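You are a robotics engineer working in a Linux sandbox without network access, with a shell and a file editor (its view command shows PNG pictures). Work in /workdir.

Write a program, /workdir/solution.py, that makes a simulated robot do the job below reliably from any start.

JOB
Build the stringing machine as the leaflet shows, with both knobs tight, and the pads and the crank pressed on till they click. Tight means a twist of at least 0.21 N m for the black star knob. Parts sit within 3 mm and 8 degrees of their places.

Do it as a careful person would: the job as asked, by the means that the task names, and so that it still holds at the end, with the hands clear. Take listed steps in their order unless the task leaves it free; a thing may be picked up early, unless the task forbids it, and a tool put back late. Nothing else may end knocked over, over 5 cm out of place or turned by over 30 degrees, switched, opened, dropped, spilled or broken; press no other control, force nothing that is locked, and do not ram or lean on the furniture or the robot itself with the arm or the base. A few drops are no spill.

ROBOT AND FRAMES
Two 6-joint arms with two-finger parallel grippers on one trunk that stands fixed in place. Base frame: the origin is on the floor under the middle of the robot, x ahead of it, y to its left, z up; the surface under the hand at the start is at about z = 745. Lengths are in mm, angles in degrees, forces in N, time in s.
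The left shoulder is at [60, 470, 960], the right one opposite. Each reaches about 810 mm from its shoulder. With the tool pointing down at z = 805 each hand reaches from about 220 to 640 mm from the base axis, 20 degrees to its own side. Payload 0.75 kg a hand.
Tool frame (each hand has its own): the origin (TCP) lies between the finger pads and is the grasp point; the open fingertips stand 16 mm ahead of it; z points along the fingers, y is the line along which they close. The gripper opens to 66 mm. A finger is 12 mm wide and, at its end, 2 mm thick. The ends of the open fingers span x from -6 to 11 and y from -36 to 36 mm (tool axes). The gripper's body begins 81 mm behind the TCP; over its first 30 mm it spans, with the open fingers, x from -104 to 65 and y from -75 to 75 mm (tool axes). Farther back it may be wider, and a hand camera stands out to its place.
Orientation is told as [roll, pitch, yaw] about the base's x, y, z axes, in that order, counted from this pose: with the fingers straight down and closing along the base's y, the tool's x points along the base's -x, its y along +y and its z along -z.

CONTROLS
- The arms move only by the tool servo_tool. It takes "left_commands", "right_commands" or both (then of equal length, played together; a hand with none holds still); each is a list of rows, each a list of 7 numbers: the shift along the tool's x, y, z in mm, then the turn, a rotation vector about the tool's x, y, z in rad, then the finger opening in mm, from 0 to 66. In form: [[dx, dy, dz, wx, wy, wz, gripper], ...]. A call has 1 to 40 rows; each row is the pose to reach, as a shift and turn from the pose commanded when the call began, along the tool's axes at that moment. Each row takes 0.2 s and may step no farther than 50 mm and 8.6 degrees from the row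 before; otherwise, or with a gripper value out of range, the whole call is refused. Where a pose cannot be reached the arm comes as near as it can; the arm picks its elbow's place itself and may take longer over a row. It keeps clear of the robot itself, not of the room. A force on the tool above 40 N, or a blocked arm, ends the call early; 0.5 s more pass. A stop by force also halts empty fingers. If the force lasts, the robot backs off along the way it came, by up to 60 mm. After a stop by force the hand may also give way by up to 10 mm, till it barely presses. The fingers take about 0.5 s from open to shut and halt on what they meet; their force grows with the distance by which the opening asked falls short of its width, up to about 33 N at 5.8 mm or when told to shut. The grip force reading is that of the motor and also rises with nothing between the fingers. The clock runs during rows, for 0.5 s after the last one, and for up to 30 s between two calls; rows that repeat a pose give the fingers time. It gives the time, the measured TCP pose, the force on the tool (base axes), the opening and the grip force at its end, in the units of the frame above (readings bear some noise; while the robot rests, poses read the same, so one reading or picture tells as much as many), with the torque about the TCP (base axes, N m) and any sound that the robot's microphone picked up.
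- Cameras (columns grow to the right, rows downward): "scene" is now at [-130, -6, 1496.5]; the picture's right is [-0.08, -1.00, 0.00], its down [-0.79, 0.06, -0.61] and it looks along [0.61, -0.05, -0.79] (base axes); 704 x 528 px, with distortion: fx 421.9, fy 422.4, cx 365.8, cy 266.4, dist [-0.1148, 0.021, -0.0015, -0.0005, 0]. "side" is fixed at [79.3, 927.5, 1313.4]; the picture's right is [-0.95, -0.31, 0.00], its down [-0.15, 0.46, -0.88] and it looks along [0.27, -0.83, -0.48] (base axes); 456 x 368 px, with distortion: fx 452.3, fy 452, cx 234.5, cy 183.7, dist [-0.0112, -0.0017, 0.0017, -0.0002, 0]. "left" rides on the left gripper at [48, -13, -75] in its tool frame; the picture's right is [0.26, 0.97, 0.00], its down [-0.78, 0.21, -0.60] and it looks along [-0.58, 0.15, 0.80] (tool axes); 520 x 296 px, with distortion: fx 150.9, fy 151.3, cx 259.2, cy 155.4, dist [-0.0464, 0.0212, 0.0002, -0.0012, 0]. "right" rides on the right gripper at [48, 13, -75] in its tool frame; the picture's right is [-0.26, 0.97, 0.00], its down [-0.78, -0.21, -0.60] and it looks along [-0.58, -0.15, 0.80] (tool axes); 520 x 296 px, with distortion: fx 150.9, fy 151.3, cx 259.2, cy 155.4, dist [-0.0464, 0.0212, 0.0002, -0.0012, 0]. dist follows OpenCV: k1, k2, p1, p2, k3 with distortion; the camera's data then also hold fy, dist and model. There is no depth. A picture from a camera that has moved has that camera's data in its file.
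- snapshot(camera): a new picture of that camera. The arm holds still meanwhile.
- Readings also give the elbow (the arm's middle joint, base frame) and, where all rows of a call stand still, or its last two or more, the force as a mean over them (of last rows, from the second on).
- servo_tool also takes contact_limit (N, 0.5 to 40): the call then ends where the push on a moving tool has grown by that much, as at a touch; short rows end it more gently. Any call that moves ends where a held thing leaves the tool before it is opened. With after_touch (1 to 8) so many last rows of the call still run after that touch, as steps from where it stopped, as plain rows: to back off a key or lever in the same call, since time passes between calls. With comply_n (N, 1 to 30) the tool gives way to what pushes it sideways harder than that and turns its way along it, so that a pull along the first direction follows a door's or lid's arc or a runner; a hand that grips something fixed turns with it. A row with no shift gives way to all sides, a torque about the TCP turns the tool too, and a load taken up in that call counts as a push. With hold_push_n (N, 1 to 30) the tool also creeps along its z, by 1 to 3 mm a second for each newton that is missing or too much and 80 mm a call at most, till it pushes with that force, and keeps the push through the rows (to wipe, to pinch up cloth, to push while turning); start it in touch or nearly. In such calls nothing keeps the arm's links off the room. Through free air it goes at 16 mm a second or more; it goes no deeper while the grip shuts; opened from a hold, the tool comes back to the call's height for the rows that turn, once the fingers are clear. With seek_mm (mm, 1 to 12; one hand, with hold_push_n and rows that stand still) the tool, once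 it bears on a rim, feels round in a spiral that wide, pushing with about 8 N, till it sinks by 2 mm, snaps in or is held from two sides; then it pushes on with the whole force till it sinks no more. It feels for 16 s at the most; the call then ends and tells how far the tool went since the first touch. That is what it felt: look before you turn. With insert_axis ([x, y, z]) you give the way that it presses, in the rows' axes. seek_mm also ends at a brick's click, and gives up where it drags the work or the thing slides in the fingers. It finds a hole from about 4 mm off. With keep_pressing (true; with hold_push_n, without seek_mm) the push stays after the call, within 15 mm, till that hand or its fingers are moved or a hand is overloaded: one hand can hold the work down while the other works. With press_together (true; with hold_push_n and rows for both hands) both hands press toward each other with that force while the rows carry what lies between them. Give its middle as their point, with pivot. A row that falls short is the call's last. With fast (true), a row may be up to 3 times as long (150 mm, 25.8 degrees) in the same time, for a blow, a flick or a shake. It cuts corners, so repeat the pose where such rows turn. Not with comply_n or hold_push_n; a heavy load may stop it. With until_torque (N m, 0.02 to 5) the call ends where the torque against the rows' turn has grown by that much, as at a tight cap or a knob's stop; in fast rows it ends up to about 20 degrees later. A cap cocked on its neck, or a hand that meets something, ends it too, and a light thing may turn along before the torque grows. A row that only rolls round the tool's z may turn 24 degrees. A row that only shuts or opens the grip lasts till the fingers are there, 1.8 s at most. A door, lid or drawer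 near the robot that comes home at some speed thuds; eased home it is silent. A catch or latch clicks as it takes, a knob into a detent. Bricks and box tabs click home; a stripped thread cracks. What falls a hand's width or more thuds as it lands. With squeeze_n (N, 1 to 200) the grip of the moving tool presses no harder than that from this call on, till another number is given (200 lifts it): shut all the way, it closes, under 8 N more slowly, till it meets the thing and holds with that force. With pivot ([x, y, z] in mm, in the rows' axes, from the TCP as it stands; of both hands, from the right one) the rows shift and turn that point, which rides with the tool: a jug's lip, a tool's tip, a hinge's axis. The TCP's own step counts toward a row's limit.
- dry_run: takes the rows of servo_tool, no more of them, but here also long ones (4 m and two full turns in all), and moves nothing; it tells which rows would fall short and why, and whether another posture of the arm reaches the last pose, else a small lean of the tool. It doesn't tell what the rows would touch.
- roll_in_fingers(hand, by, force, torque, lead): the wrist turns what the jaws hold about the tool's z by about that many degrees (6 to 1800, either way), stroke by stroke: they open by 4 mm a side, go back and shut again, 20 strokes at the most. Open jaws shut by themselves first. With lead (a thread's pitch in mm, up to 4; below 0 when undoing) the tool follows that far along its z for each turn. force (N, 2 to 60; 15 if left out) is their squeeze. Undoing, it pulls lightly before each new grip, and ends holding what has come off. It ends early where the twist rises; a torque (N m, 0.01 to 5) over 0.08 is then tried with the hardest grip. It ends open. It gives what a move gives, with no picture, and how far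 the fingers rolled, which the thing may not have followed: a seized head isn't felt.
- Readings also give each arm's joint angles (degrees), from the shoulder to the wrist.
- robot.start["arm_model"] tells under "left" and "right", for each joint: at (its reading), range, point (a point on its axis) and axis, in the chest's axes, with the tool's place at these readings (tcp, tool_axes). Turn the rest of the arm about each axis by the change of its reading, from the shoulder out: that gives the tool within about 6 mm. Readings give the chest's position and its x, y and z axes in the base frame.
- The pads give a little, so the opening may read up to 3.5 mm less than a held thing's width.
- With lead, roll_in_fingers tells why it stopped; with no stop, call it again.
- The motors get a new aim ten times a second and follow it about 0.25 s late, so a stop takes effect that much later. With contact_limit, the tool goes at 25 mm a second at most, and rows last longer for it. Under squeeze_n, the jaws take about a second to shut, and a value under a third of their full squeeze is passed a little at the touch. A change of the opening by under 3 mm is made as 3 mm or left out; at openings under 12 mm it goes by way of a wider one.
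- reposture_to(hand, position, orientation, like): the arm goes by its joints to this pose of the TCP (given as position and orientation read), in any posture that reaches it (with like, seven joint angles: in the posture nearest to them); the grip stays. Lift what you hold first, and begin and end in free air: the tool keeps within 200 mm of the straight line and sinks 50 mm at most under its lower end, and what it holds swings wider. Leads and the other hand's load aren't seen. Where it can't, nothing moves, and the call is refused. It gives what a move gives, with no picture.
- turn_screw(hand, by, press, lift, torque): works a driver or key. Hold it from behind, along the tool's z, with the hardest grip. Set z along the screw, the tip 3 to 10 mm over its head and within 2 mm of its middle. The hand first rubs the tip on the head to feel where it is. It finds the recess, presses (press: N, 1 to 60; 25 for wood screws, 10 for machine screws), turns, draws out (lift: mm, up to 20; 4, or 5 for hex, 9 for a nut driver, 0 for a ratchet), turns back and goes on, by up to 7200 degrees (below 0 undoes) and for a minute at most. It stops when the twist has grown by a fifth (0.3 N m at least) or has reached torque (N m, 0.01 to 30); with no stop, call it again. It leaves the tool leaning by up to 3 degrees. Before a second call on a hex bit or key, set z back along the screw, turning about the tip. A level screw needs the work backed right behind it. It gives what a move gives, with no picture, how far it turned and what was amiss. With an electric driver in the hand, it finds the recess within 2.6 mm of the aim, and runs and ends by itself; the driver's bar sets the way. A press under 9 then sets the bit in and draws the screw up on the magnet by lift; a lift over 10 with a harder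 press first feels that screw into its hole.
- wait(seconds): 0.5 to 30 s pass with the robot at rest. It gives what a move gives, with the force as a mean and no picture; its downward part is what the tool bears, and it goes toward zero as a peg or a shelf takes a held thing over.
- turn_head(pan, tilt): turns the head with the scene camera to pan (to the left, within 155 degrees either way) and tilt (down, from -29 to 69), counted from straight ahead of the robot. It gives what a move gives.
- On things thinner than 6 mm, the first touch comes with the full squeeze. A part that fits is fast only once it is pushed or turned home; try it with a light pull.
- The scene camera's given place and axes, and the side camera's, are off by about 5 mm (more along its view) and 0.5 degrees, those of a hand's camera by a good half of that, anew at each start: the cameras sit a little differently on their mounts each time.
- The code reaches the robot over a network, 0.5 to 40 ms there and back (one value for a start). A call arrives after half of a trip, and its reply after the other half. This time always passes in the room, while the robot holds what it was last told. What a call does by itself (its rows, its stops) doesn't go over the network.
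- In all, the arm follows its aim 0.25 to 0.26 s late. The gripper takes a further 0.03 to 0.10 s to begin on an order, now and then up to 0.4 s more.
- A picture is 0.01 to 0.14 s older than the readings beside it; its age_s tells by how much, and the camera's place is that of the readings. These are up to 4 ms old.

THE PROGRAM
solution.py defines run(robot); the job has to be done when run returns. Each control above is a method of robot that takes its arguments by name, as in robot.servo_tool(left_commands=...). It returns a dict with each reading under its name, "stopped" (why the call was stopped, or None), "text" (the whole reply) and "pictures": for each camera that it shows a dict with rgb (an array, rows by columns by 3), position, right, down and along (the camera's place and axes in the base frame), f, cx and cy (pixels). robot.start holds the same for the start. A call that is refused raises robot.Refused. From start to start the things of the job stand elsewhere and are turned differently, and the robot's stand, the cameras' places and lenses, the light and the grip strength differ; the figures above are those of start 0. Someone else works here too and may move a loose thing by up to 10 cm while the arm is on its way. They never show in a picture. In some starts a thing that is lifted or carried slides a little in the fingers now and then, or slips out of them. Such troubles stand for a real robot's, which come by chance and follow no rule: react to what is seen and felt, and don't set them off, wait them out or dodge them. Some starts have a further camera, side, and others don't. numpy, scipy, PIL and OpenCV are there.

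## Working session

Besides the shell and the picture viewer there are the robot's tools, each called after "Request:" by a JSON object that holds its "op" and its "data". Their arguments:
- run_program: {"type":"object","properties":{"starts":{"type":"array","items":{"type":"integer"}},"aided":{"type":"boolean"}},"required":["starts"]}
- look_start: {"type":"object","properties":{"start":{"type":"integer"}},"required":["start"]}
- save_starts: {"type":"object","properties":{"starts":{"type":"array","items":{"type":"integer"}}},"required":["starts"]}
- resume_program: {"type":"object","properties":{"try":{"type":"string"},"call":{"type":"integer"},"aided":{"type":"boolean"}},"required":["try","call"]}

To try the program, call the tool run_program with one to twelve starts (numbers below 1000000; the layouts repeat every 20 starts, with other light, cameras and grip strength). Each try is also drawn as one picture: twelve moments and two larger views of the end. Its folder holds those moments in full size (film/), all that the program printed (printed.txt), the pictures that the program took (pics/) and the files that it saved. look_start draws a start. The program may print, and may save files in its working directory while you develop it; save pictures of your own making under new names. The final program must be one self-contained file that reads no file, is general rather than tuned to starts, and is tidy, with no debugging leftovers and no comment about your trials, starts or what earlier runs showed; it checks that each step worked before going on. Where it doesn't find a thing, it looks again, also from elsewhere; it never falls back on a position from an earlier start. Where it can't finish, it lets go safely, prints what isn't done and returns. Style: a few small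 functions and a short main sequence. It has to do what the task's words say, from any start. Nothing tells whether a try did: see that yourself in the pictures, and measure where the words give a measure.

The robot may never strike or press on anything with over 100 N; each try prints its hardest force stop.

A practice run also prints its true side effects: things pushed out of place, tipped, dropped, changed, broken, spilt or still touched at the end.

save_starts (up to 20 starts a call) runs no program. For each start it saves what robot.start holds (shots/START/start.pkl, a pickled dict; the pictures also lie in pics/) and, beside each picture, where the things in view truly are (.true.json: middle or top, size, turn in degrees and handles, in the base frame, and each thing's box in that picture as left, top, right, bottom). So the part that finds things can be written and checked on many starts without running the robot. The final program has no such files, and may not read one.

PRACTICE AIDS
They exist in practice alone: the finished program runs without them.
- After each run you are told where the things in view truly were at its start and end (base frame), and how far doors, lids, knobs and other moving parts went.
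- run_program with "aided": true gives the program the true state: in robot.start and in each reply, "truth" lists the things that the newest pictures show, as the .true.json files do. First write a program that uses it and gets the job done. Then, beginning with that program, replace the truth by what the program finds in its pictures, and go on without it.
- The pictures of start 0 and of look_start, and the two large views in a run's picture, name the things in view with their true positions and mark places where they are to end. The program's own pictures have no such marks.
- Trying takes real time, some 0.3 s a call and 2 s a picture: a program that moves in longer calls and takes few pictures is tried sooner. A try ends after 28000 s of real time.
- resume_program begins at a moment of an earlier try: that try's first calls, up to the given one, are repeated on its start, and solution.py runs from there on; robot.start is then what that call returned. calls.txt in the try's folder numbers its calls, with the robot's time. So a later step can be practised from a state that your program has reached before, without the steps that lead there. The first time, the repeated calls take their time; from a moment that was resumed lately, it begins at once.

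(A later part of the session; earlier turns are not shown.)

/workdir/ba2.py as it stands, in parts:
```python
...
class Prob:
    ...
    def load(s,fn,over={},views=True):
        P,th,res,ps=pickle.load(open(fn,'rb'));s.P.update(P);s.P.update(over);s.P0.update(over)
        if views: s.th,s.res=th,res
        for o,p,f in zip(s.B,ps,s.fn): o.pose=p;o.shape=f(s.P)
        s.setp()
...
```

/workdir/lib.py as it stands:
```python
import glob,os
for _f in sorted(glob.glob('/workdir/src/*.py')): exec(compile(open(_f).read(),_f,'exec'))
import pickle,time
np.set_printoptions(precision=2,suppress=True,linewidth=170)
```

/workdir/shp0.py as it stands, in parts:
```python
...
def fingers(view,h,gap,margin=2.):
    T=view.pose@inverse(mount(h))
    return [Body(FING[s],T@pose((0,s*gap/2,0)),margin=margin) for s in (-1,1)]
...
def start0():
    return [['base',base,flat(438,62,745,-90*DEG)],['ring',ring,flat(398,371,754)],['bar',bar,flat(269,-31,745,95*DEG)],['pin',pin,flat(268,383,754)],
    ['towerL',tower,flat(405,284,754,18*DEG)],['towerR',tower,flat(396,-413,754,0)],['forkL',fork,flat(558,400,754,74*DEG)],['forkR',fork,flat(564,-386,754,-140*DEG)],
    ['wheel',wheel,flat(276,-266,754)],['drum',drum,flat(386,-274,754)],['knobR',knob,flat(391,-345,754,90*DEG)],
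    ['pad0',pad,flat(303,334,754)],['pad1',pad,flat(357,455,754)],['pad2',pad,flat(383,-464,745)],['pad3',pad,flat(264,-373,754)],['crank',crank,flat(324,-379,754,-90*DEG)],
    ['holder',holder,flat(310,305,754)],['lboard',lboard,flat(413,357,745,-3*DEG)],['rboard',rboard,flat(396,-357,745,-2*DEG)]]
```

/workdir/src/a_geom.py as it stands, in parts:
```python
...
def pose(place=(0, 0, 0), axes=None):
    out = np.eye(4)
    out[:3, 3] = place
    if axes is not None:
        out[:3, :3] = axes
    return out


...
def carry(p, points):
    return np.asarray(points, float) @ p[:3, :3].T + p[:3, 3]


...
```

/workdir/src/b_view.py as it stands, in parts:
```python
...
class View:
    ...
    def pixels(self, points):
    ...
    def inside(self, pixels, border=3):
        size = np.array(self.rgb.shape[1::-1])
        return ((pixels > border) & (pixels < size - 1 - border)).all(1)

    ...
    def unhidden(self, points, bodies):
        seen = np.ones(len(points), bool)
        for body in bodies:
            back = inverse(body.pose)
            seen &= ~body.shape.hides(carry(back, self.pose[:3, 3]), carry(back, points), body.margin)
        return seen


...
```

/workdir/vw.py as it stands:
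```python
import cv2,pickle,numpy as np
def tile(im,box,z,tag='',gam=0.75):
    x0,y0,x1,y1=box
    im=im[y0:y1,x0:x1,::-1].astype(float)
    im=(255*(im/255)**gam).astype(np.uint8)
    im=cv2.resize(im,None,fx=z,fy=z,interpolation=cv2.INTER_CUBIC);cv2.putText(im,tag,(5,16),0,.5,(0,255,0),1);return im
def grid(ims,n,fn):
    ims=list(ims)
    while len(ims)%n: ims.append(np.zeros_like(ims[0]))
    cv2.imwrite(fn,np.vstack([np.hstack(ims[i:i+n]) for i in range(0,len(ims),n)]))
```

```bash
cd /workdir; cat shp0.py ba.py ba2.py
```

```text
from lib import *
P0=dict(bx0=-160,bx1=285,bw=60,bh=28,pivr=8,pivh=36,pivc=2.5,bushx=60,bushr=10,bushh=10,bushi=4.5,spx=240,flr=22,flh=4,colr=16,colh=35,spr=6,sph=80,sqs=9,sqh=92,
 s0=-140,s1=190,sy=42,sr=4,
 ringr=27,ringh=12,ringi=8.7,
 barl=170,barw=24,barh=12,bari=8.7,barx=60,barj=4.7,postx=150,posts=12,posth=70,studr=4,studh=82,
 tows=40,towh=45,towi=13.2,
 hubs=36,hubh=12,hubi=13.2,armh=10,armw=10,pinx=45,piny=70,pinr=3.5,pinh=22,tailx=-35,tailw=14,tailh=10,tipl=10,
 knobr=16,knobz=7,knobh=22,bossr=8,
 padr=9,padh=20,padc=1.5,headr=10,headz=22,headh=42,headc=1.5,shr=4,
 whr=26.5,whh=10,whi=6.7,drr=22,drh=34,drf=4,drc=16,dri=6.7,
 crs=22,crh=12,cri=10,crw=7,cra0=0,cra1=8,crl=60,hx=52,hr=8,hh=40,hc=2,
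 holr=11,holh=24,holi=5,lbx=165,lby=100,rbx=165,rby=105)
def base(p):
    h=p['bh']
    return Shape([prism(oblong(p['bx0'],p['bx1'],-p['bw'],p['bw']),0,h),rod(p['pivr'],h,h+p['pivh'],chamfer=p['pivc']),rod(p['bushr'],h,h+p['bushh'],(p['bushx'],0)),
      rod(p['flr'],h,h+p['flh'],(p['spx'],0)),rod(p['colr'],h,h+p['colh'],(p['spx'],0)),rod(p['spr'],h,h+p['sph'],(p['spx'],0)),prism(square(p['sqs'],(p['spx'],0)),h+p['sph'],h+p['sqh'])],
      [(circle(p['bushi'],(p['bushx'],0),16),h+p['bushh'],1)]+[(circle(p['sr'],(x,y*p['sy']),12),h+.5,1) for x in (p['s0'],p['s1']) for y in (-1,1)])
def ring(p): return Shape([rod(p['ringr'],0,p['ringh'])],[(circle(p['ringi']),p['ringh'],1)])
def bar(p):
    h=p['barh']
    return Shape([prism(oblong(-p['barl'],p['barl'],-p['barw'],p['barw']),0,h)]+[s for k in(-1,1) for s in (prism(square(p['posts'],(k*p['postx'],0)),h,p['posth']),rod(p['studr'],p['posth'],p['studh'],(k*p['postx'],0)))],
      [(circle(p['bari']),h,1)]+[(circle(p['barj'],(k*p['barx'],0),16),h,1) for k in (-1,1)])
def tower(p): return Shape([prism(square(p['tows']),0,p['towh'])],[(square(p['towi']),p['towh'],1)])
def fork(p):
    S=[prism(square(p['hubs']),0,p['hubh']),prism(oblong(p['tailx'],0,-p['tailw'],p['tailw']),0,p['tailh'])]
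    for k in (-1,1):
        t=np.array([p['pinx'],k*p['piny']]);r=np.array([p.get('rootx',5),k*p.get('rooty',8)]);d=unit(t-r);n=np.array([-d[1],d[0]])*p['armw']
        a=np.radians(np.arange(-90,91,22.5));tip=t+np.outer(np.cos(a),d*p['tipl'])+np.outer(np.sin(a),n)
        S+=[prism(np.r_[[r+n,r-n],tip],0,p['armh']),rod(p['pinr'],p['armh'],p['pinh'],t)]
    return Shape(S,[(square(p['hubi']),p['hubh'],1)])
def knob(p):
    a=np.arange(6)*np.pi/3
    return Shape([prism(p['knobr']*np.c_[np.cos(a),np.sin(a)],p['knobz'],p['knobh']),rod(p['bossr'],0,p['knobz'])])
def pad(p): return Shape([rod(p['padr'],0,p['padh'],chamfer=p['padc'])])
def pin(p): return Shape([rod(p['headr'],p['headz'],p['headh'],chamfer=p['headc']),rod(p['shr'],0,p['headz'])])
def wheel(p): return Shape([rod(p['whr'],0,p['whh'])],[(circle(p['whi']),p['whh'],1)])
def drum(p): return Shape([rod(p['drr'],0,p['drf']),rod(p['drc'],p['drf'],p['drh']-p['drf']),rod(p['drr'],p['drh']-p['drf'],p['drh'])],[(circle(p['dri']),p['drh'],1)])
def crank(p): return Shape([prism(square(p['crs']),0,p['crh']),prism(oblong(5,p['crl'],-p['crw'],p['crw']),p['cra0'],p['cra1']),rod(p['hr'],p['cra1'],p['hh'],(p['hx'],0),p['hc'])],[(square(p['cri']),p['crh'],1)])
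def holder(p): return Shape([rod(p['holr'],0,p['holh'])],[(circle(p['holi'],(0,0),16),p['holh'],1)])
def lboard(p): return Shape([prism(oblong(-p['lbx'],p['lbx'],-p['lby'],p['lby']),0,9)],spacing=4)
def rboard(p): return Shape([prism(oblong(-p['rbx'],p['rbx'],-p['rby'],p['rby']),0,9)],spacing=4)
def finger(side):
    pts=np.array([[10.5,0,15],[1,0,15],[10.5,2,15],[1,2,15],[27,0,-42],[27,10,-42],[-20,0,-50],[-20,18,-50],[20,20,-40]],float)
    cyl=np.array([[x,u,z] for u in (5,26) for x,z in ((29,-46),(31,-52),(28,-58),(22,-62),(22,-80),(-24,-80),(-24,-50),(24,-42))],float)
    return Shape([pts*[1,side,1],cyl*[1,side,1]])
FING={s:finger(s) for s in (-1,1)}
def mount(h):
    s=1 if h=='left' else -1
    A=np.array([[s*.256,.9667,0],[-.7755,s*.2053,-.597],[-.5772,s*.1528,.8022]]).T
    return pose((48,-13*s,-75),Rotation.from_matrix(A).as_matrix())
def fingers(view,h,gap,margin=2.):
    T=view.pose@inverse(mount(h))
    return [Body(FING[s],T@pose((0,s*gap/2,0)),margin=margin) for s in (-1,1)]
def draw(view,E,z=2,box=None,gam=.75,tr=None):
    im=(255*(view.rgb[:,:,::-1]/255.)**gam).astype(np.uint8)
    x0,y0,x1,y1=box or (0,0,im.shape[1],im.shape[0])
    im=cv2.resize(im[y0:y1,x0:x1],None,fx=z,fy=z,interpolation=cv2.INTER_CUBIC)
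    if E is not None and len(E.owner):
        for k,u in enumerate(view.pixels(E.points())):
            c=(0,255,0) if tr is None or tr[k]>.15 else (0,0,255)
            x,y=np.round((u-[x0,y0]+.5)*z-.5).astype(int)
            if 0<=x<im.shape[1] and 0<=y<im.shape[0]: im[y:y+1+(z>2),x:x+1+(z>2)]=c
    return im
def start0():
    return [['base',base,flat(438,62,745,-90*DEG)],['ring',ring,flat(398,371,754)],['bar',bar,flat(269,-31,745,95*DEG)],['pin',pin,flat(268,383,754)],
    ['towerL',tower,flat(405,284,754,18*DEG)],['towerR',tower,flat(396,-413,754,0)],['forkL',fork,flat(558,400,754,74*DEG)],['forkR',fork,flat(564,-386,754,-140*DEG)],
    ['wheel',wheel,flat(276,-266,754)],['drum',drum,flat(386,-274,754)],['knobR',knob,flat(391,-345,754,90*DEG)],
    ['pad0',pad,flat(303,334,754)],['pad1',pad,flat(357,455,754)],['pad2',pad,flat(383,-464,745)],['pad3',pad,flat(264,-373,754)],['crank',crank,flat(324,-379,754,-90*DEG)],
    ['holder',holder,flat(310,305,754)],['lboard',lboard,flat(413,357,745,-3*DEG)],['rboard',rboard,flat(396,-357,745,-2*DEG)]]
from shp0 import *
import dev
def chain0(h,q):
    s=-1 if h=='left' else 1
    q=np.radians(q); R=np.eye(3);p=np.array([60,-470*s,960.]);ax=[];pt=[]
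    for a,ang,link in ((s*Z,q[0],(0,0,0)),(Y,q[1],(-60,0,300)),(Y,q[2],(0,0,0)),(s*Z,q[3],(0,0,300)),(Y,q[4],(0,0,0)),(s*Z,q[5],(0,0,199.7))):
        if link==(-60,0,300): link=(60,0,300)
        ax.append(R@a);pt.append(p);R=R@spin(a*ang);p=p+R@np.array(link,float)
    return pose(p,R),np.array(ax),np.array(pt)
def getq(l): q=l['read'][l['hand']+'_joint angles'];return np.array(q[:2]+q[3:])
def fit_view(v,B,blk,guess,S,reaches,start=None):
    v.pose=guess if start is None else start
    for reach in reaches:
        E=Edges(v,B,blk(v))
        if len(E.at)<10: return 0,E
        E.search(reach);P=E.points()
        for it in range(4):
            r,t=E.misfit(P,reach*(.6 if it<2 else .35));w=t*E.weight/(0.2+0.1*reach**2)
            g=E.slopes(P);J=-np.c_[g,np.cross(P-v.pose[:3,3],g)]
            H=J.T@(J*w[:,None])+S;b=J.T@(w*r)-S@gap_between(v.pose,guess)
            v.pose=nudged(v.pose,np.linalg.solve(H,b))
    r,t=E.misfit(P,1.);E.H=H
    return (t*E.weight).sum(),E
if __name__=='__main__':
    from vw import grid
    B=[Body(f(P0),T) for n,f,T in start0()];names=[n for n,f,T in start0()]
    good=[b for n,b in zip(names,B) if n[:3] in('rin','tow','pad','whe','dru','pin','kno','bar')]
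    rest=[b for b in B if b not in good]
    L=pickle.load(open('runs/004_start0/log.pkl','rb'))[:54]
    rng=np.random.default_rng(0);out=[]
    for i,l in enumerate(L):
        v=View(l['pic']);h=l['hand'];best=(0,v.told)
        T,ax,pt=chain0(h,getq(l))
        for k in range(25):
            st=nudged(v.told,rng.normal(size=6)*[4,4,3,.035,.035,.04])
            s,E=fit_view(v,good,lambda v:fingers(v,h,66)+rest,v.told,sureness(6,4),(8,5,3,2),st)
            if s>best[0]: best=(s,v.pose,E.weight.sum())
        v.pose=best[1];out.append(best)
        d=gap_between(v.pose@inverse(mount(h)),v.told@inverse(mount(h)));Rt=T[:3,:3]
        print(i,l['tag'],h,'%.0f %.2f'%(best[0],best[0]/best[-1] if best[0] else 0),'w',d[:3].round(1),(d[3:]/DEG).round(1),'tool',(Rt.T@d[3:]/DEG).round(1),'fk',gap_between(T@mount(h),v.told)[:3].round(1),flush=True)
    pickle.dump(out,open('init.pkl','wb'))
from ba import *
from vw import grid
import json,sys
def basis(h,q,cam):
    "6 x n: camera step per parameter"
    T,ax,pt=chain0(h,q);c=cam[:3,3];Rt=T[:3,:3]
    tw=np.c_[np.cross(ax,c-pt),ax]*DEG
    com=[((pt[1]+pt[2])/2,0.8),((pt[2]+pt[4])/2,0.8),(T[:3,3]-Rt[:,2]*110,1.0)]
    tau=[sum(np.cross(p-pt[j],-Z*m*9.81e-3)@ax[j] for p,m in com[k:]) for j,k in ((1,0),(2,1),(3,2),(4,2))]
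    cols=list(tw)+[tw[j]*t for j,t in zip((1,2,3,4),tau)]
    cols+=[np.r_[Rt[:,k],0,0,0] for k in range(3)]+[np.r_[0,0,0,Rt[:,k]*DEG] for k in range(3)]
    cols+=[np.r_[e,0,0,0] for e in (X,Y,Z)]+[np.r_[np.cross(e,c-pt[0]),e]*DEG for e in (X,Y)]
    return np.array(cols).T
SIG=np.r_[[3]*6,.3,.5,1,1,[3]*3,[1]*3,[4]*3,1,1];NB=len(SIG)
class Prob:
    def __init__(s,L,objs,P):
        s.L=L;s.V=[View(l['pic']) for l in L];s.names=[o[0] for o in objs];s.fn=[o[1] for o in objs];s.P=dict(P)
        s.B=[Body(f(P),T) for n,f,T in objs];s.P0=dict(P)
        s.A=[basis(l['hand'],getq(l),v.told) for l,v in zip(L,s.V)]
        s.th={h:np.zeros(NB) for h in('left','right')};s.res=np.zeros((len(L),6))
    def setp(s):
        for l,v,A,r in zip(s.L,s.V,s.A,s.res): v.pose=nudged(v.told,A@s.th[l['hand']]+r)
    def step(s,reach,keys,rs=(.5,.15),iters=3,loose=('base','holder','lboard','rboard'),skip=()):
        s.setp();nb=len(s.B);nv=len(s.V)
        D={}
        for k in keys:
            Q=dict(s.P);Q[k]+=1e-3
            for f in set(s.fn):
                if k in used(f):
                    a=s.B[s.fn.index(f)].shape;b=f(Q)
                    from scipy.spatial import cKDTree
                    d,ix=cKDTree(b.points).query(a.points);dd=(b.points[ix]-a.points)/1e-3;dd[d>5e-3]=0
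                    D[k,f]=dd
        Es=[]
        for l,v in zip(s.L,s.V):
            E=Edges(v,s.B,fingers(v,l['hand'],l['read'][l['hand']+'_finger_gap'],3.))
            E.keep(np.linalg.norm(E.points()-v.pose[:3,3],axis=1)<420)
            E.keep(~np.isin(E.owner,[s.names.index(n) for n in skip]))
            if len(E.at): E.search(reach)
            E.dl=np.zeros((len(E.at),3,len(keys)))
            for (k,f),dd in D.items():
                m=np.isin(E.owner,[i for i in range(nb) if s.fn[i] is f]);E.dl[m,:,keys.index(k)]=dd[E.index[m]]
            Es.append(E)
        n=2*NB+6*nv+6*nb+len(keys);o1=2*NB;o2=o1+6*nv;o3=o2+6*nb
        for it in range(iters):
            H=np.zeros((n,n));b=np.zeros(n);tot=0;ss=0;sw=0
            for i,(l,v,E) in enumerate(zip(s.L,s.V,Es)):
                if not len(E.at): continue
                P=E.points();r,t=E.misfit(P,reach*.45);w=t*E.weight/(.3+.1*reach**2);g=E.slopes(P);E.tr=t
                tot+=(E.misfit(P,1.)[1]*E.weight).sum();ss+=(w*r*r).sum();sw+=w.sum()
                Jc=-np.c_[g,np.cross(P-v.pose[:3,3],g)]
                ps=np.array([x.pose for x in s.B])[E.owner]
                Jo=np.c_[g,np.cross(P-ps[:,:3,3],g)];Jb=np.zeros((len(P),nb,6));Jb[np.arange(len(P)),E.owner]=Jo
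                Js=np.einsum('ni,nij,njk->nk',g,ps[:,:3,:3],E.dl)
                J=np.c_[Jc@s.A[i],Jc,Jb.reshape(len(P),-1),Js]
                ix=np.r_[np.arange(NB)+NB*(l['hand']=='right'),o1+6*i+np.arange(6),np.arange(o2,n)]
                H[np.ix_(ix,ix)]+=J.T@(J*w[:,None]);b[ix]+=J.T@(w*r)
            x=np.r_[s.th['left'],s.th['right'],s.res.ravel(),np.concatenate([gap_between(o.pose,o.guess) for o in s.B]),[s.P[k]-s.P0[k] for k in keys]]
            sg=np.r_[SIG,SIG,np.tile(np.r_[[rs[0]]*3,[rs[1]*DEG]*3],nv),np.concatenate([[10,10,.01,1e-4,1e-4,.05] if nm in loose else [3,3,.01,1e-4,1e-4,.05] if nm[:4] in('fork','cran') else [.1,.1,.01,1e-4,1e-4,.01] for nm in s.names]),[5]*len(keys)]
            C=np.linalg.inv(H+np.diag(sg**-2.));d=C@(b-x/sg**2)
            s.th['left']+=d[:NB];s.th['right']+=d[NB:o1];s.res+=d[o1:o2].reshape(-1,6)
            for j,o in enumerate(s.B): o.pose=nudged(o.pose,d[o2+6*j:o2+6*j+6])
            for k,e in zip(keys,d[o3:]): s.P[k]+=e
            for E in Es: E.local=E.local+E.dl@d[o3:]
            s.setp()
        sh={f:f(s.P) for f in set(s.fn)}
        for o,f in zip(s.B,s.fn): o.shape=sh[f]
        s.Es=Es;s.sd=dict(zip(keys,np.sqrt(np.diag(C)[o3:])));s.thsd=np.sqrt(np.diag(C)[:o1])
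        print('reach',reach,'score %.0f rms %.2f'%(tot,np.sqrt(ss/sw)),flush=True)
    def save(s,fn): pickle.dump((s.P,s.th,s.res,[o.pose for o in s.B]),open(fn,'wb'))
    def load(s,fn,over={},views=True):
        P,th,res,ps=pickle.load(open(fn,'rb'));s.P.update(P);s.P.update(over);s.P0.update(over)
        if views: s.th,s.res=th,res
        for o,p,f in zip(s.B,ps,s.fn): o.pose=p;o.shape=f(s.P)
        s.setp()
    def show(s,items,n,fn='v/a.png',z=3):
        ims=[]
        for i,box in items:
            l=s.L[i];v=s.V[i];E=Edges(v,s.B,fingers(v,l['hand'],l['read'][l['hand']+'_finger_gap']));E.search(1.5);im=draw(v,E,z,box,tr=E.misfit(E.points(),1.)[1]);cv2.putText(im,str(i),(3,15),0,.5,(255,255,0));ims.append(im)
        grid(ims,n,fn)
_u={}
def used(f):
    if f not in _u:
        class D(dict):
            def __getitem__(s,k): _u[f].add(k);return dict.__getitem__(s,k)
        _u[f]=set();f(D(P0))
    return _u[f]
if __name__=='__main__':
    L=pickle.load(open('runs/004_start0/log.pkl','rb'))[:54];init=pickle.load(open('init.pkl','rb'))
    p=Prob(L,start0(),P0)
    for h in p.th:
        ix=[i for i,l in enumerate(L) if l['hand']==h and init[i][0]>90];W=np.r_[[1/1.5]*3,[1/(.6*DEG)]*3]
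        A=np.vstack([p.A[i]*W[:,None] for i in ix]);y=np.concatenate([gap_between(init[i][1],p.V[i].told)*W for i in ix]);w=np.ones(len(y))
        for k in range(20):
            th=np.linalg.solve(A.T@(A*w[:,None])+np.diag(SIG**-2.),A.T@(w*y));w=1/(1+(y-A@th)**2/2)
        p.th[h]=th;print(th)
    for r in (6,4,3): p.step(r,[],rs=(.3,.1),skip=('base','forkL','forkR','crank','holder','lboard','rboard'))
    p.save('s1.pkl');print(p.th)
    p.show([(i,(60,0,460,230)) for i in (3,6,21,37,45,52)],2,z=2)
```

View /workdir/start0/pics/000_scene.png

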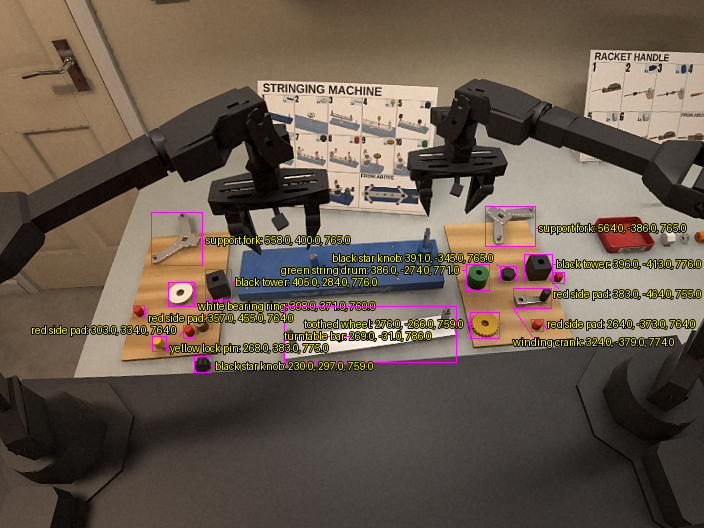

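```bash
cd /workdir; ls v runs/* start0/pics shots/0 shots/0/pics; cat x1.py | head -60; python3 -c "
import pickle
P,th,res,ps=pickle.load(open('s2.pkl','rb'));print({k:round(v,1) for k,v in P.items()});print(th)"; cat shots/0/pics/000_scene.true.json | head -c 2500
```

```text
runs/002_start7:
pics

runs/003_start0:
calls.txt
film
film.png
pics
printed.txt
solution.py

runs/004_start0:
calls.txt
film
film.png
log.pkl
pics
printed.txt
solution.py

runs/005_start1:
calls.txt
film
film.png
pics
printed.txt
solution.py

shots/0:
pics
start.pkl

shots/0/pics:
000_left.json
000_left.png
000_left.true.json
000_right.json
000_right.png
000_right.true.json
000_scene.json
000_scene.png
000_scene.true.json
000_side.json
000_side.png
000_side.true.json

start0/pics:
000_left.json
000_left.png
000_right.json
000_right.png
000_scene.json
000_scene.png
000_side.json
000_side.png

v:
a.png
b.png
c.png
p0.png
p1.png
p2.png
p3.png
p4.png
p5.png
sc0.png
sc1.png
sc2.png
sc3.png
sc4.png

np.set_printoptions(precision=2,suppress=True,linewidth=170)
def run(robot):
    h='right';s=-1
    def rd(r): return pose_as_read(r[h+'_position'],r[h+'_orientation'])
    def rows(Tc,Ts): 
        return [[float(x) for x in np.r_[(inverse(Tc)@T)[:3,3],spin_of(inverse(Tc)@T),66]] for T in Ts]
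    print(robot.dry_run(right_commands=[[10,0,0,0,0,0,66]])['text'])
    print(robot.dry_run(right_commands=[[-400,0,0,0,0,0,66]]))
    for P in ([520,-250,900],[330,-400,880]):
        r=robot.reposture_to(hand=h,position=P,orientation=[0,0,0]);print(r['t'],r[h+'_position'],r[h+'_orientation'],r[h+'_contact_force'],[l for l in r['text'].split('\n') if not l.startswith(('t:','left','right','chest','head'))])
        Tc=pose_as_read(P,[0,0,0]);q0=joints_for(s,Tc)
        def rep(tag,r,qc): print(tag,r['t'],'q-q0',(joints_for(s,rd(r))-q0)/DEG,'q-qc',(joints_for(s,rd(r))-qc)/DEG,'p',rd(r)[:3,3]-P,r[h+'_contact_force'],r['stopped'] or '')
        for w in (1,3,10): rep('wait',robot.wait(seconds=w),q0)
        for a in (0.3,.6,.9,1.2,1.5,2,2.5,3,2.5,2,1.5,1,.5,0,-.5,-1,-1.5,-2,0):
            q=q0+a*DEG*np.array([1,-1,1,1,1,1]);T=chain(s,q)[0]
            r=robot.servo_tool(right_commands=rows(Tc,[T,T]));Tc=T;rep('ramp%.1f'%a,r,q)
        D=np.array([.6,1.4,.9,.7,.7,.7])*DEG
        for rep_,n,amp in ((1,8,1.5),(2,8,1.5),(1,16,1.5),(2,12,1.3),(1,20,2.)):
            for sg in (1,-1):
                q=q0+sg*3*DEG*np.array([1,-1,1,1,1,1]);T=chain(s,q)[0]
                Tn=chain(s,q0)[0]
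                r=robot.servo_tool(right_commands=rows(Tc,[chain(s,(q+q0)/2)[0],T,T,T,chain(s,(q+q0)/2)[0],Tn]));Tc=Tn
                Ts=[chain(s,q0+D*[1,1,-1,1,1,1]*amp*(1-k/n*.8)*(-1)**k)[0] for k in range(n) for j in range(rep_)]+[Tn]
                try: r=robot.servo_tool(right_commands=rows(Tc,Ts));rep(f'dither{rep_},{n},{amp}',r,q0)
                except robot.Refused as e: print(e)
{'bx0': np.float64(-165.1), 'bx1': np.float64(273.4), 'bw': np.float64(59.3), 'bh': np.float64(33.5), 'pivr': np.float64(7.8), 'pivh': np.float64(35.7), 'pivc': np.float64(-0.1), 'bushx': np.float64(59.7), 'bushr': np.float64(10.7), 'bushh': np.float64(11.9), 'bushi': np.float64(4.2), 'spx': np.float64(236.4), 'flr': np.float64(23.2), 'flh': np.float64(6.2), 'colr': np.float64(15.1), 'colh': np.float64(33.9), 'spr': np.float64(5.4), 'sph': np.float64(89.3), 'sqs': np.float64(7.8), 'sqh': np.float64(99.8), 's0': np.float64(-146.1), 's1': np.float64(172.8), 'sy': np.float64(44.8), 'sr': np.float64(3.2), 'ringr': 27, 'ringh': np.float64(11.7), 'ringi': np.float64(8.3), 'barl': 170, 'barw': 24, 'barh': np.float64(13.8), 'bari': np.float64(8.2), 'barx': np.float64(59.9), 'barj': np.float64(4.3), 'postx': np.float64(150.0), 'posts': np.float64(11.7), 'posth': np.float64(66.9), 'studr': np.float64(3.5), 'studh': 82, 'tows': 40, 'towh': 45, 'towi': np.float64(13.1), 'hubs': np.float64(40.1), 'hubh': np.float64(8.8), 'hubi': np.float64(13.2), 'armh': np.float64(9.0), 'armw': np.float64(12.6), 'pinx': np.float64(42.2), 'piny': np.float64(70.5), 'pinr': np.float64(3.9), 'pinh': np.float64(20.0), 'tailx': np.float64(-35.7), 'tailw': np.float64(14.1), 'tailh': np.float64(9.1), 'tipl': np.float64(9.8), 'knobr': np.float64(15.4), 'knobz': np.float64(5.1), 'knobh': np.float64(21.5), 'bossr': np.float64(9.0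), 'padr': 9, 'padh': np.float64(19.8), 'padc': np.float64(1.4), 'headr': 10, 'headz': np.float64(22.5), 'headh': np.float64(41.0), 'headc': np.float64(0.6), 'shr': np.float64(3.8), 'whr': np.float64(25.6), 'whh': np.float64(10.5), 'whi': np.float64(7.1), 'drr': 22, 'drh': np.float64(33.8), 'drf': np.float64(0.3), 'drc': np.float64(15.1), 'dri': np.float64(6.0), 'crs': np.float64(21.4), 'crh': np.float64(12.6), 'cri': np.float64(9.0), 'crw': np.float64(6.5), 'cra0': 0, 'cra1': np.float64(9.4), 'crl': np.float64(59.5), 'hx': np.float64(50.4), 'hr': np.float64(8.1), 'hh': np.float64(38.5), 'hc': np.float64(0.4), 'holr': np.float64(10.6), 'holh': np.float64(23.8), 'holi': np.float64(5.7), 'lbx': np.float64(164.7), 'lby': np.float64(99.6), 'rbx': np.float64(164.7), 'rby': np.float64(104.6), 'rootx': np.float64(3.0), 'rooty': np.float64(11.0)}
{'left': array([-1.18432982,  0.77789755, -0.38897743,  3.45581545, -0.43401288,
        1.09728157, -0.03597409,  0.03401784,  0.16575025,  0.02165522,
        0.17104761,  2.76634182, -1.70449452,  0.03507295, -0.03209707,
       -0.41599054, -2.77002617,  3.18012889,  1.74400233, -0.29635943,
       -0.17868406]), 'right': array([-2.18446294e-01, -6.13353036e-02,  1.08613334e-01,  9.09693926e-01,
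       -2.01319085e+00, -2.20638210e+00,  3.88168973e-03, -6.55421652e-02,
       -2.62459261e-01, -2.89521605e-01, -7.94224254e-01,  1.21346833e+00,
        3.61840625e-01,  7.00908973e-02, -4.06801911e-01, -4.31950203e-01,
       -6.79362770e+00, -1.21758768e+00, -6.94670680e-01,  1.60771519e-01,
        5.71905757e-02])}
{"time_s": 0.0, "things": [{"name": "white bearing ring", "centre": [398.0, 371.0, 760.0], "size": [54.0, 54.0, 12.0], "yaw": -71.0, "tilt": 0, "foot_top_z": [754.0, 766.0], "box": [168, 282, 194, 306]}, {"name": "turntable bar", "centre": [269.0, -31.0, 786.0], "size": [340.0, 48.0, 82.0], "yaw": 95.0, "tilt": 0, "foot_top_z": [745.0, 827.0], "box": [284, 306, 456, 362]}, {"name": "yellow lock pin", "centre": [268.0, 383.0, 775.0], "size": [20.0, 20.0, 42.0], "yaw": 95.0, "tilt": 0, "foot_top_z": [754.0, 796.0], "box": [152, 336, 166, 351]}, {"name": "black tower", "centre": [405.0, 284.0, 776.0], "size": [40.0, 40.0, 45.0], "yaw": 18.0, "tilt": 0, "foot_top_z": [754.0, 799.0], "box": [205, 269, 231, 300]}, {"name": "support fork", "centre": [558.0, 400.0, 765.0], "size": [90.0, 162.0, 22.0], "yaw": 74.0, "tilt": 0, "foot_top_z": [754.0, 776.0], "box": [151, 212, 202, 265]}, {"name": "black tower", "centre": [396.0, -413.0, 776.0], "size": [40.0, 40.0, 45.0], "yaw": 90.0, "tilt": 0, "foot_top_z": [754.0, 799.0], "box": [524, 254, 552, 281]}, {"name": "support fork", "centre": [564.0, -386.0, 765.0], "size": [90.0, 162.0, 22.0], "yaw": -140.0, "tilt": 0, "foot_top_z": [754.0, 776.0], "box": [485, 206, 535, 246]}, {"name": "toothed wheel", "centre": [276.0, -266.0, 759.0], "size": [56.0, 56.0, 10.0], "yaw": 161.0, "tilt": 0, "foot_top_z": [754.0, 764.0], "box": [470, 312, 499, 338]}, {"name": "green string drum", "centre": [386.0, -274.0, 771.0], "size":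 [44.0, 44.0, 34.0], "yaw": 90.0, "tilt": 0, "foot_top_z": [754.0, 788.0], "box": [466, 264, 489, 290]}, {"name": "black star knob", "centre": [230.0, 297.0, 759.0], "size": [32.0, 28.0, 22.0], "yaw": 100.0, "tilt": 90, "foot_top_z": [745.0, 773.0], "box": [194, 356, 211, 372]}, {"name": "red side pad", "centre": [303.0, 334.0, 764.0], "size": [18.0, 18.0, 20.0], "yaw": 141.0, "tilt": 0, "foot_top_z": [754.0, 774.0], "box": [183, 325, 195, 338]}, {"name": "red side pad", "centre": [357.0, 455.0, 764.0], "size": [18.0, 18.0, 20.0], "yaw": 106.0, "tilt": 0, "foot_top_z": [754.0, 774.0], "box": [133, 305, 144, 317]}, {"name": "black star knob", "centre": [391.0, -345.0, 765.0], "size": [32.0, 28.0, 22.0], "yaw": 90.0, "tilt": 0, "foot_top_z": [754.0, 776.0], "box": [500, 266, 516, 281]}, {"name": "red side pad", "centre": [383.0, -464.0, 755.0], "size": [18.0, 18.0, 20.0], "yaw": -12.0, "tilt": 0, "foot_top_z": [745.0, 765.0], "box": [553, 272, 564, 283]}, {"name": "red side pad", "centre": [264.0, -373.0, 764.
```

```bash
cd /workdir; cat > t2.py <<'E'
import pickle,cv2,json,numpy as np
from vw import *
ims=[]
for s in range(20):
    d=pickle.load(open(f'shots/{s}/start.pkl','rb'))
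    im=d['pictures']['scene']['rgb'][40:420,60:704]
    ims.append(tile(im,(0,0,644,380),0.78,str(s),1.0))
    T=json.load(open(f'shots/{s}/pics/000_scene.true.json'))['things']
    print(s,sorted(set(t['foot_top_z'][0] for t in T))[:3],d['head pan, tilt'],np.round(d['pictures']['scene']['position']),list(d['pictures']))
grid(ims[:12],3,'v/a.png');grid(ims[12:],3,'v/b.png')
E
python3 t2.py
```

```text
0 [745.0, 754.0] [-4.4, 52.1] [-130.   -6. 1496.] ['scene', 'right', 'left', 'side']
1 [741.0, 742.0, 745.0] [1.4, 45.4] [-124.    2. 1506.] ['scene', 'right', 'left', 'side']
2 [743.0, 745.0, 749.0] [-1.6, 55.0] [-133.   -2. 1493.] ['scene', 'right', 'left', 'side']
3 [745.0, 751.0, 754.0] [10.5, 58.9] [-138.   13. 1488.] ['scene', 'right', 'left', 'side']
4 [744.0, 745.0, 750.0] [-2.1, 62.0] [-141.   -2. 1484.] ['scene', 'right', 'left', 'side']
5 [745.0, 751.0, 754.0] [-16.5, 48.1] [-129.  -23. 1502.] ['scene', 'right', 'left', 'side']
6 [741.0, 742.0, 743.0] [-5.7, 59.6] [-138.   -7. 1487.] ['scene', 'right', 'left', 'side']
7 [741.0, 742.0, 745.0] [0.8, 61.5] [-1.400e+02  1.000e+00  1.485e+03] ['scene', 'right', 'left', 'side']
8 [740.0, 743.0, 745.0] [3.8, 53.3] [-131.    5. 1495.] ['scene', 'right', 'left', 'side']
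9 [743.0, 745.0, 754.0] [1.0, 52.6] [-1.300e+02  1.000e+00  1.496e+03] ['scene', 'right', 'left', 'side']
10 [741.0, 744.0, 745.0] [-5.0, 57.0] [-135.   -6. 1490.] ['scene', 'right', 'left', 'side']
11 [743.0, 744.0, 745.0] [1.1, 60.0] [-1.390e+02  1.000e+00  1.486e+03] ['scene', 'right', 'left', 'side']
12 [739.0, 745.0, 751.0] [-8.0, 47.3] [-126.  -11. 1503.] ['scene', 'right', 'left', 'side']
13 [744.0, 745.0, 754.0] [-11.9, 48.6] [-128.  -17. 1501.] ['scene', 'right', 'left', 'side']
14 [745.0, 751.0, 754.0] [-6.2, 46.8] [-125.   -9. 1504.] ['scene', 'right', 'left', 'side']
15 [743.0, 745.0, 751.0] [4.8, 49.8] [-128.    7. 1500.] ['scene', 'right', 'left', 'side']
16 [743.0, 745.0, 751.0] [-6.7, 55.5] [-134.   -9. 1492.] ['scene', 'right', 'left', 'side']
17 [738.0, 742.0, 743.0] [-0.9, 56.7] [-1.35e+02 -1.00e+00  1.49e+03] ['scene', 'right', 'left', 'side']
18 [739.0, 745.0, 754.0] [-8.0, 61.6] [-141.   -9. 1484.] ['scene', 'right', 'left', 'side']
19 [743.0, 745.0, 751.0] [-5.7, 50.7] [-129.   -8. 1498.] ['scene', 'right', 'left', 'side']
```

View /workdir/v/a.png

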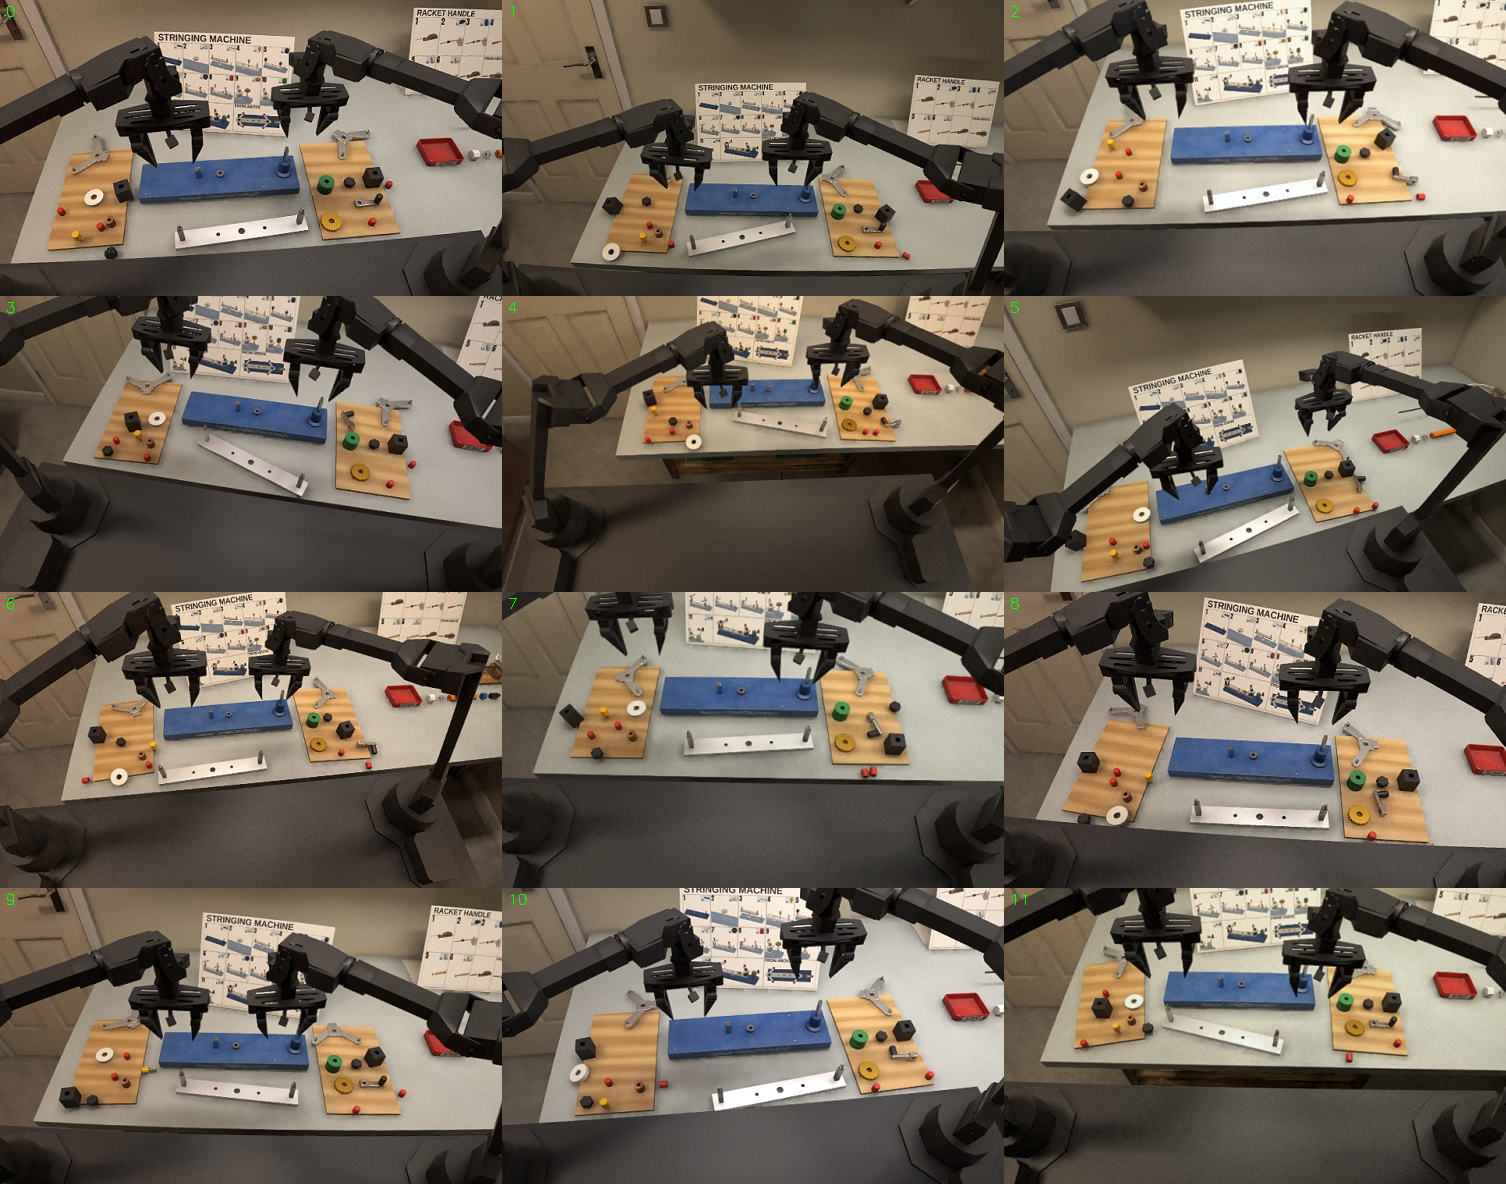

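View /workdir/v/b.png

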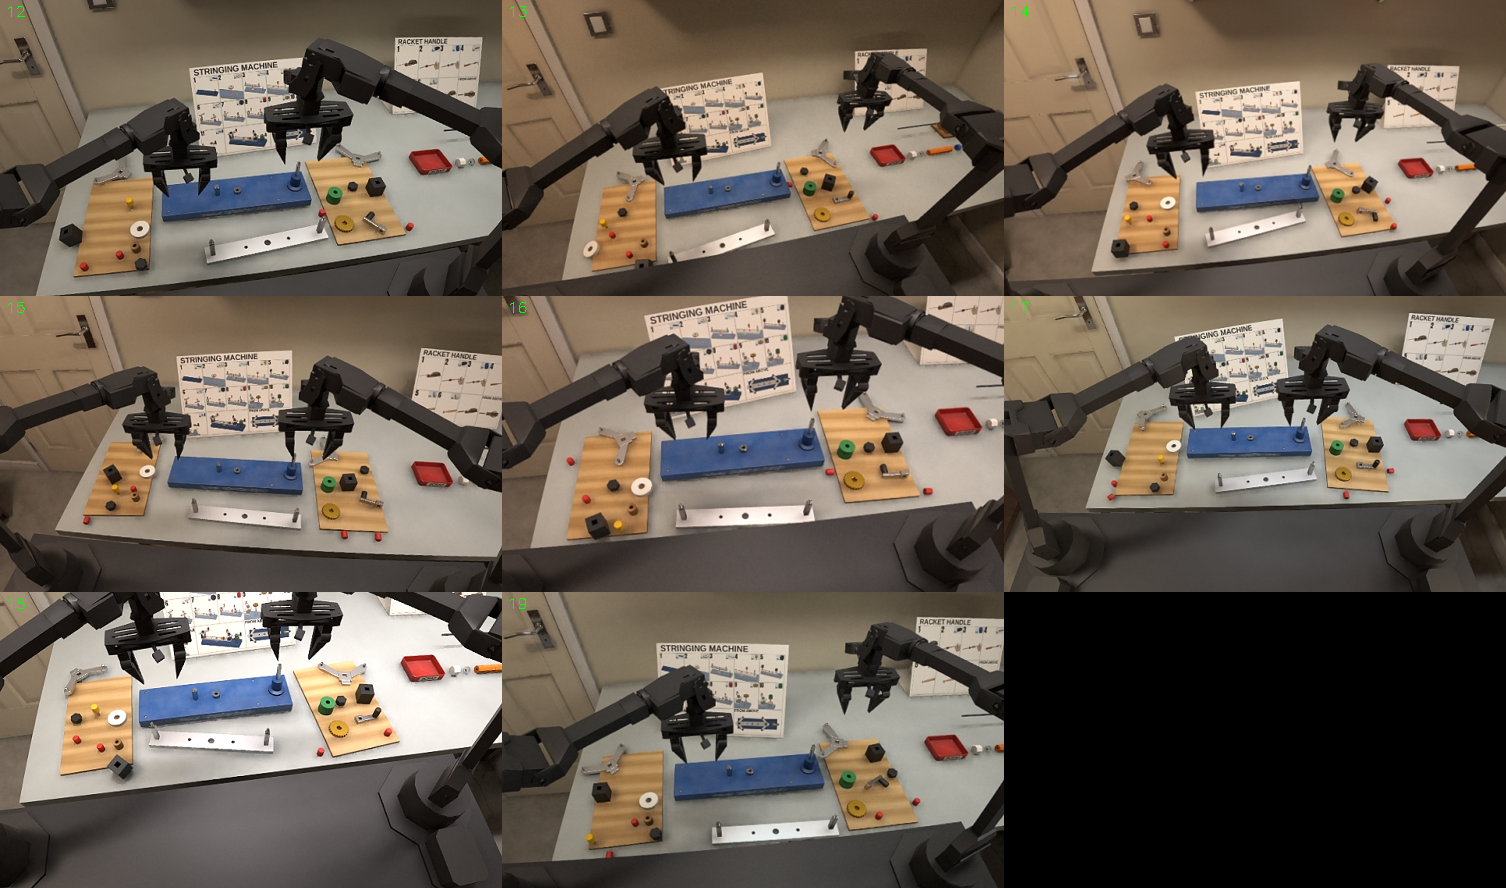

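```bash
cd /workdir; cat > t2.py <<'E'
from ba2 import *
L=pickle.load(open('runs/004_start0/log.pkl','rb'))
print([(i,l['tag']) for i,l in enumerate(L)])
p=Prob(L[:54],start0(),P0);p.load('s2.pkl',dict(colh=45.5,armw=11))
from vw import *
def around(i,pt,r=60):
    u=p.V[i].pixels(np.array([pt]))[0].astype(int);x=np.clip(u[0]-r,0,520-2*r);y=np.clip(u[1]-r,0,296-2*r);return (x,y,x+2*r,y+2*r)
def best(pt,n):
    d=[(np.linalg.norm(v.pose[:3,3]-pt) if v.inside(v.pixels(np.array([pt])),30)[0] and v.unhidden(np.array([pt]),fingers(v,L[i]['hand'],66,8))[0] else 1e9) for i,v in enumerate(p.V)]
    return np.argsort(d)[:n]
ims=[]
for pt,n,r in ((p.B[6].pose[:3,3]+[0,10,10],2,75),(p.B[7].pose[:3,3]+[-10,-10,10],2,75),(carry(p.B[0].pose,[236,0,80]),4,50),(p.B[15].pose[:3,3]+[0,-25,15],2,50),(p.B[10].pose[:3,3]+[0,0,10],2,30)):
    for i in best(pt,n): ims.append(tile(p.V[i].rgb,around(i,pt,r),360/(2*r),str(i)))
grid(ims,4,'v/a.png')
E
python3 t2.py
```

```text
[(0, 'ring'), (1, 'ring'), (2, 'ring'), (3, 'tower'), (4, 'tower'), (5, 'tower'), (6, 'fork'), (7, 'fork'), (8, 'fork'), (9, 'pad'), (10, 'pad'), (11, 'pad'), (12, 'pin'), (13, 'pin'), (14, 'pin'), (15, 'holder'), (16, 'holder'), (17, 'holder'), (18, 'knob'), (19, 'knob'), (20, 'knob'), (21, 'pivot'), (22, 'pivot'), (23, 'pivot'), (24, 'barL'), (25, 'barL'), (26, 'barL'), (27, 'barC'), (28, 'barC'), (29, 'barC'), (30, 'wheel'), (31, 'wheel'), (32, 'wheel'), (33, 'drum'), (34, 'drum'), (35, 'drum'), (36, 'crank'), (37, 'crank'), (38, 'crank'), (39, 'knob'), (40, 'knob'), (41, 'knob'), (42, 'fork'), (43, 'fork'), (44, 'fork'), (45, 'spindle'), (46, 'spindle'), (47, 'spindle'), (48, 'bush'), (49, 'bush'), (50, 'bush'), (51, 'barR'), (52, 'barR'), (53, 'barR'), (54, 'leaf'), (55, 'leaf'), (56, 'leaf'), (57, 'leaf'), (58, 'gap66'),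 (59, 'gap54'), (60, 'gap44'), (61, 'gap32'), (62, 'gap22'), (63, 'gap12'), (64, 'gap0')]
```

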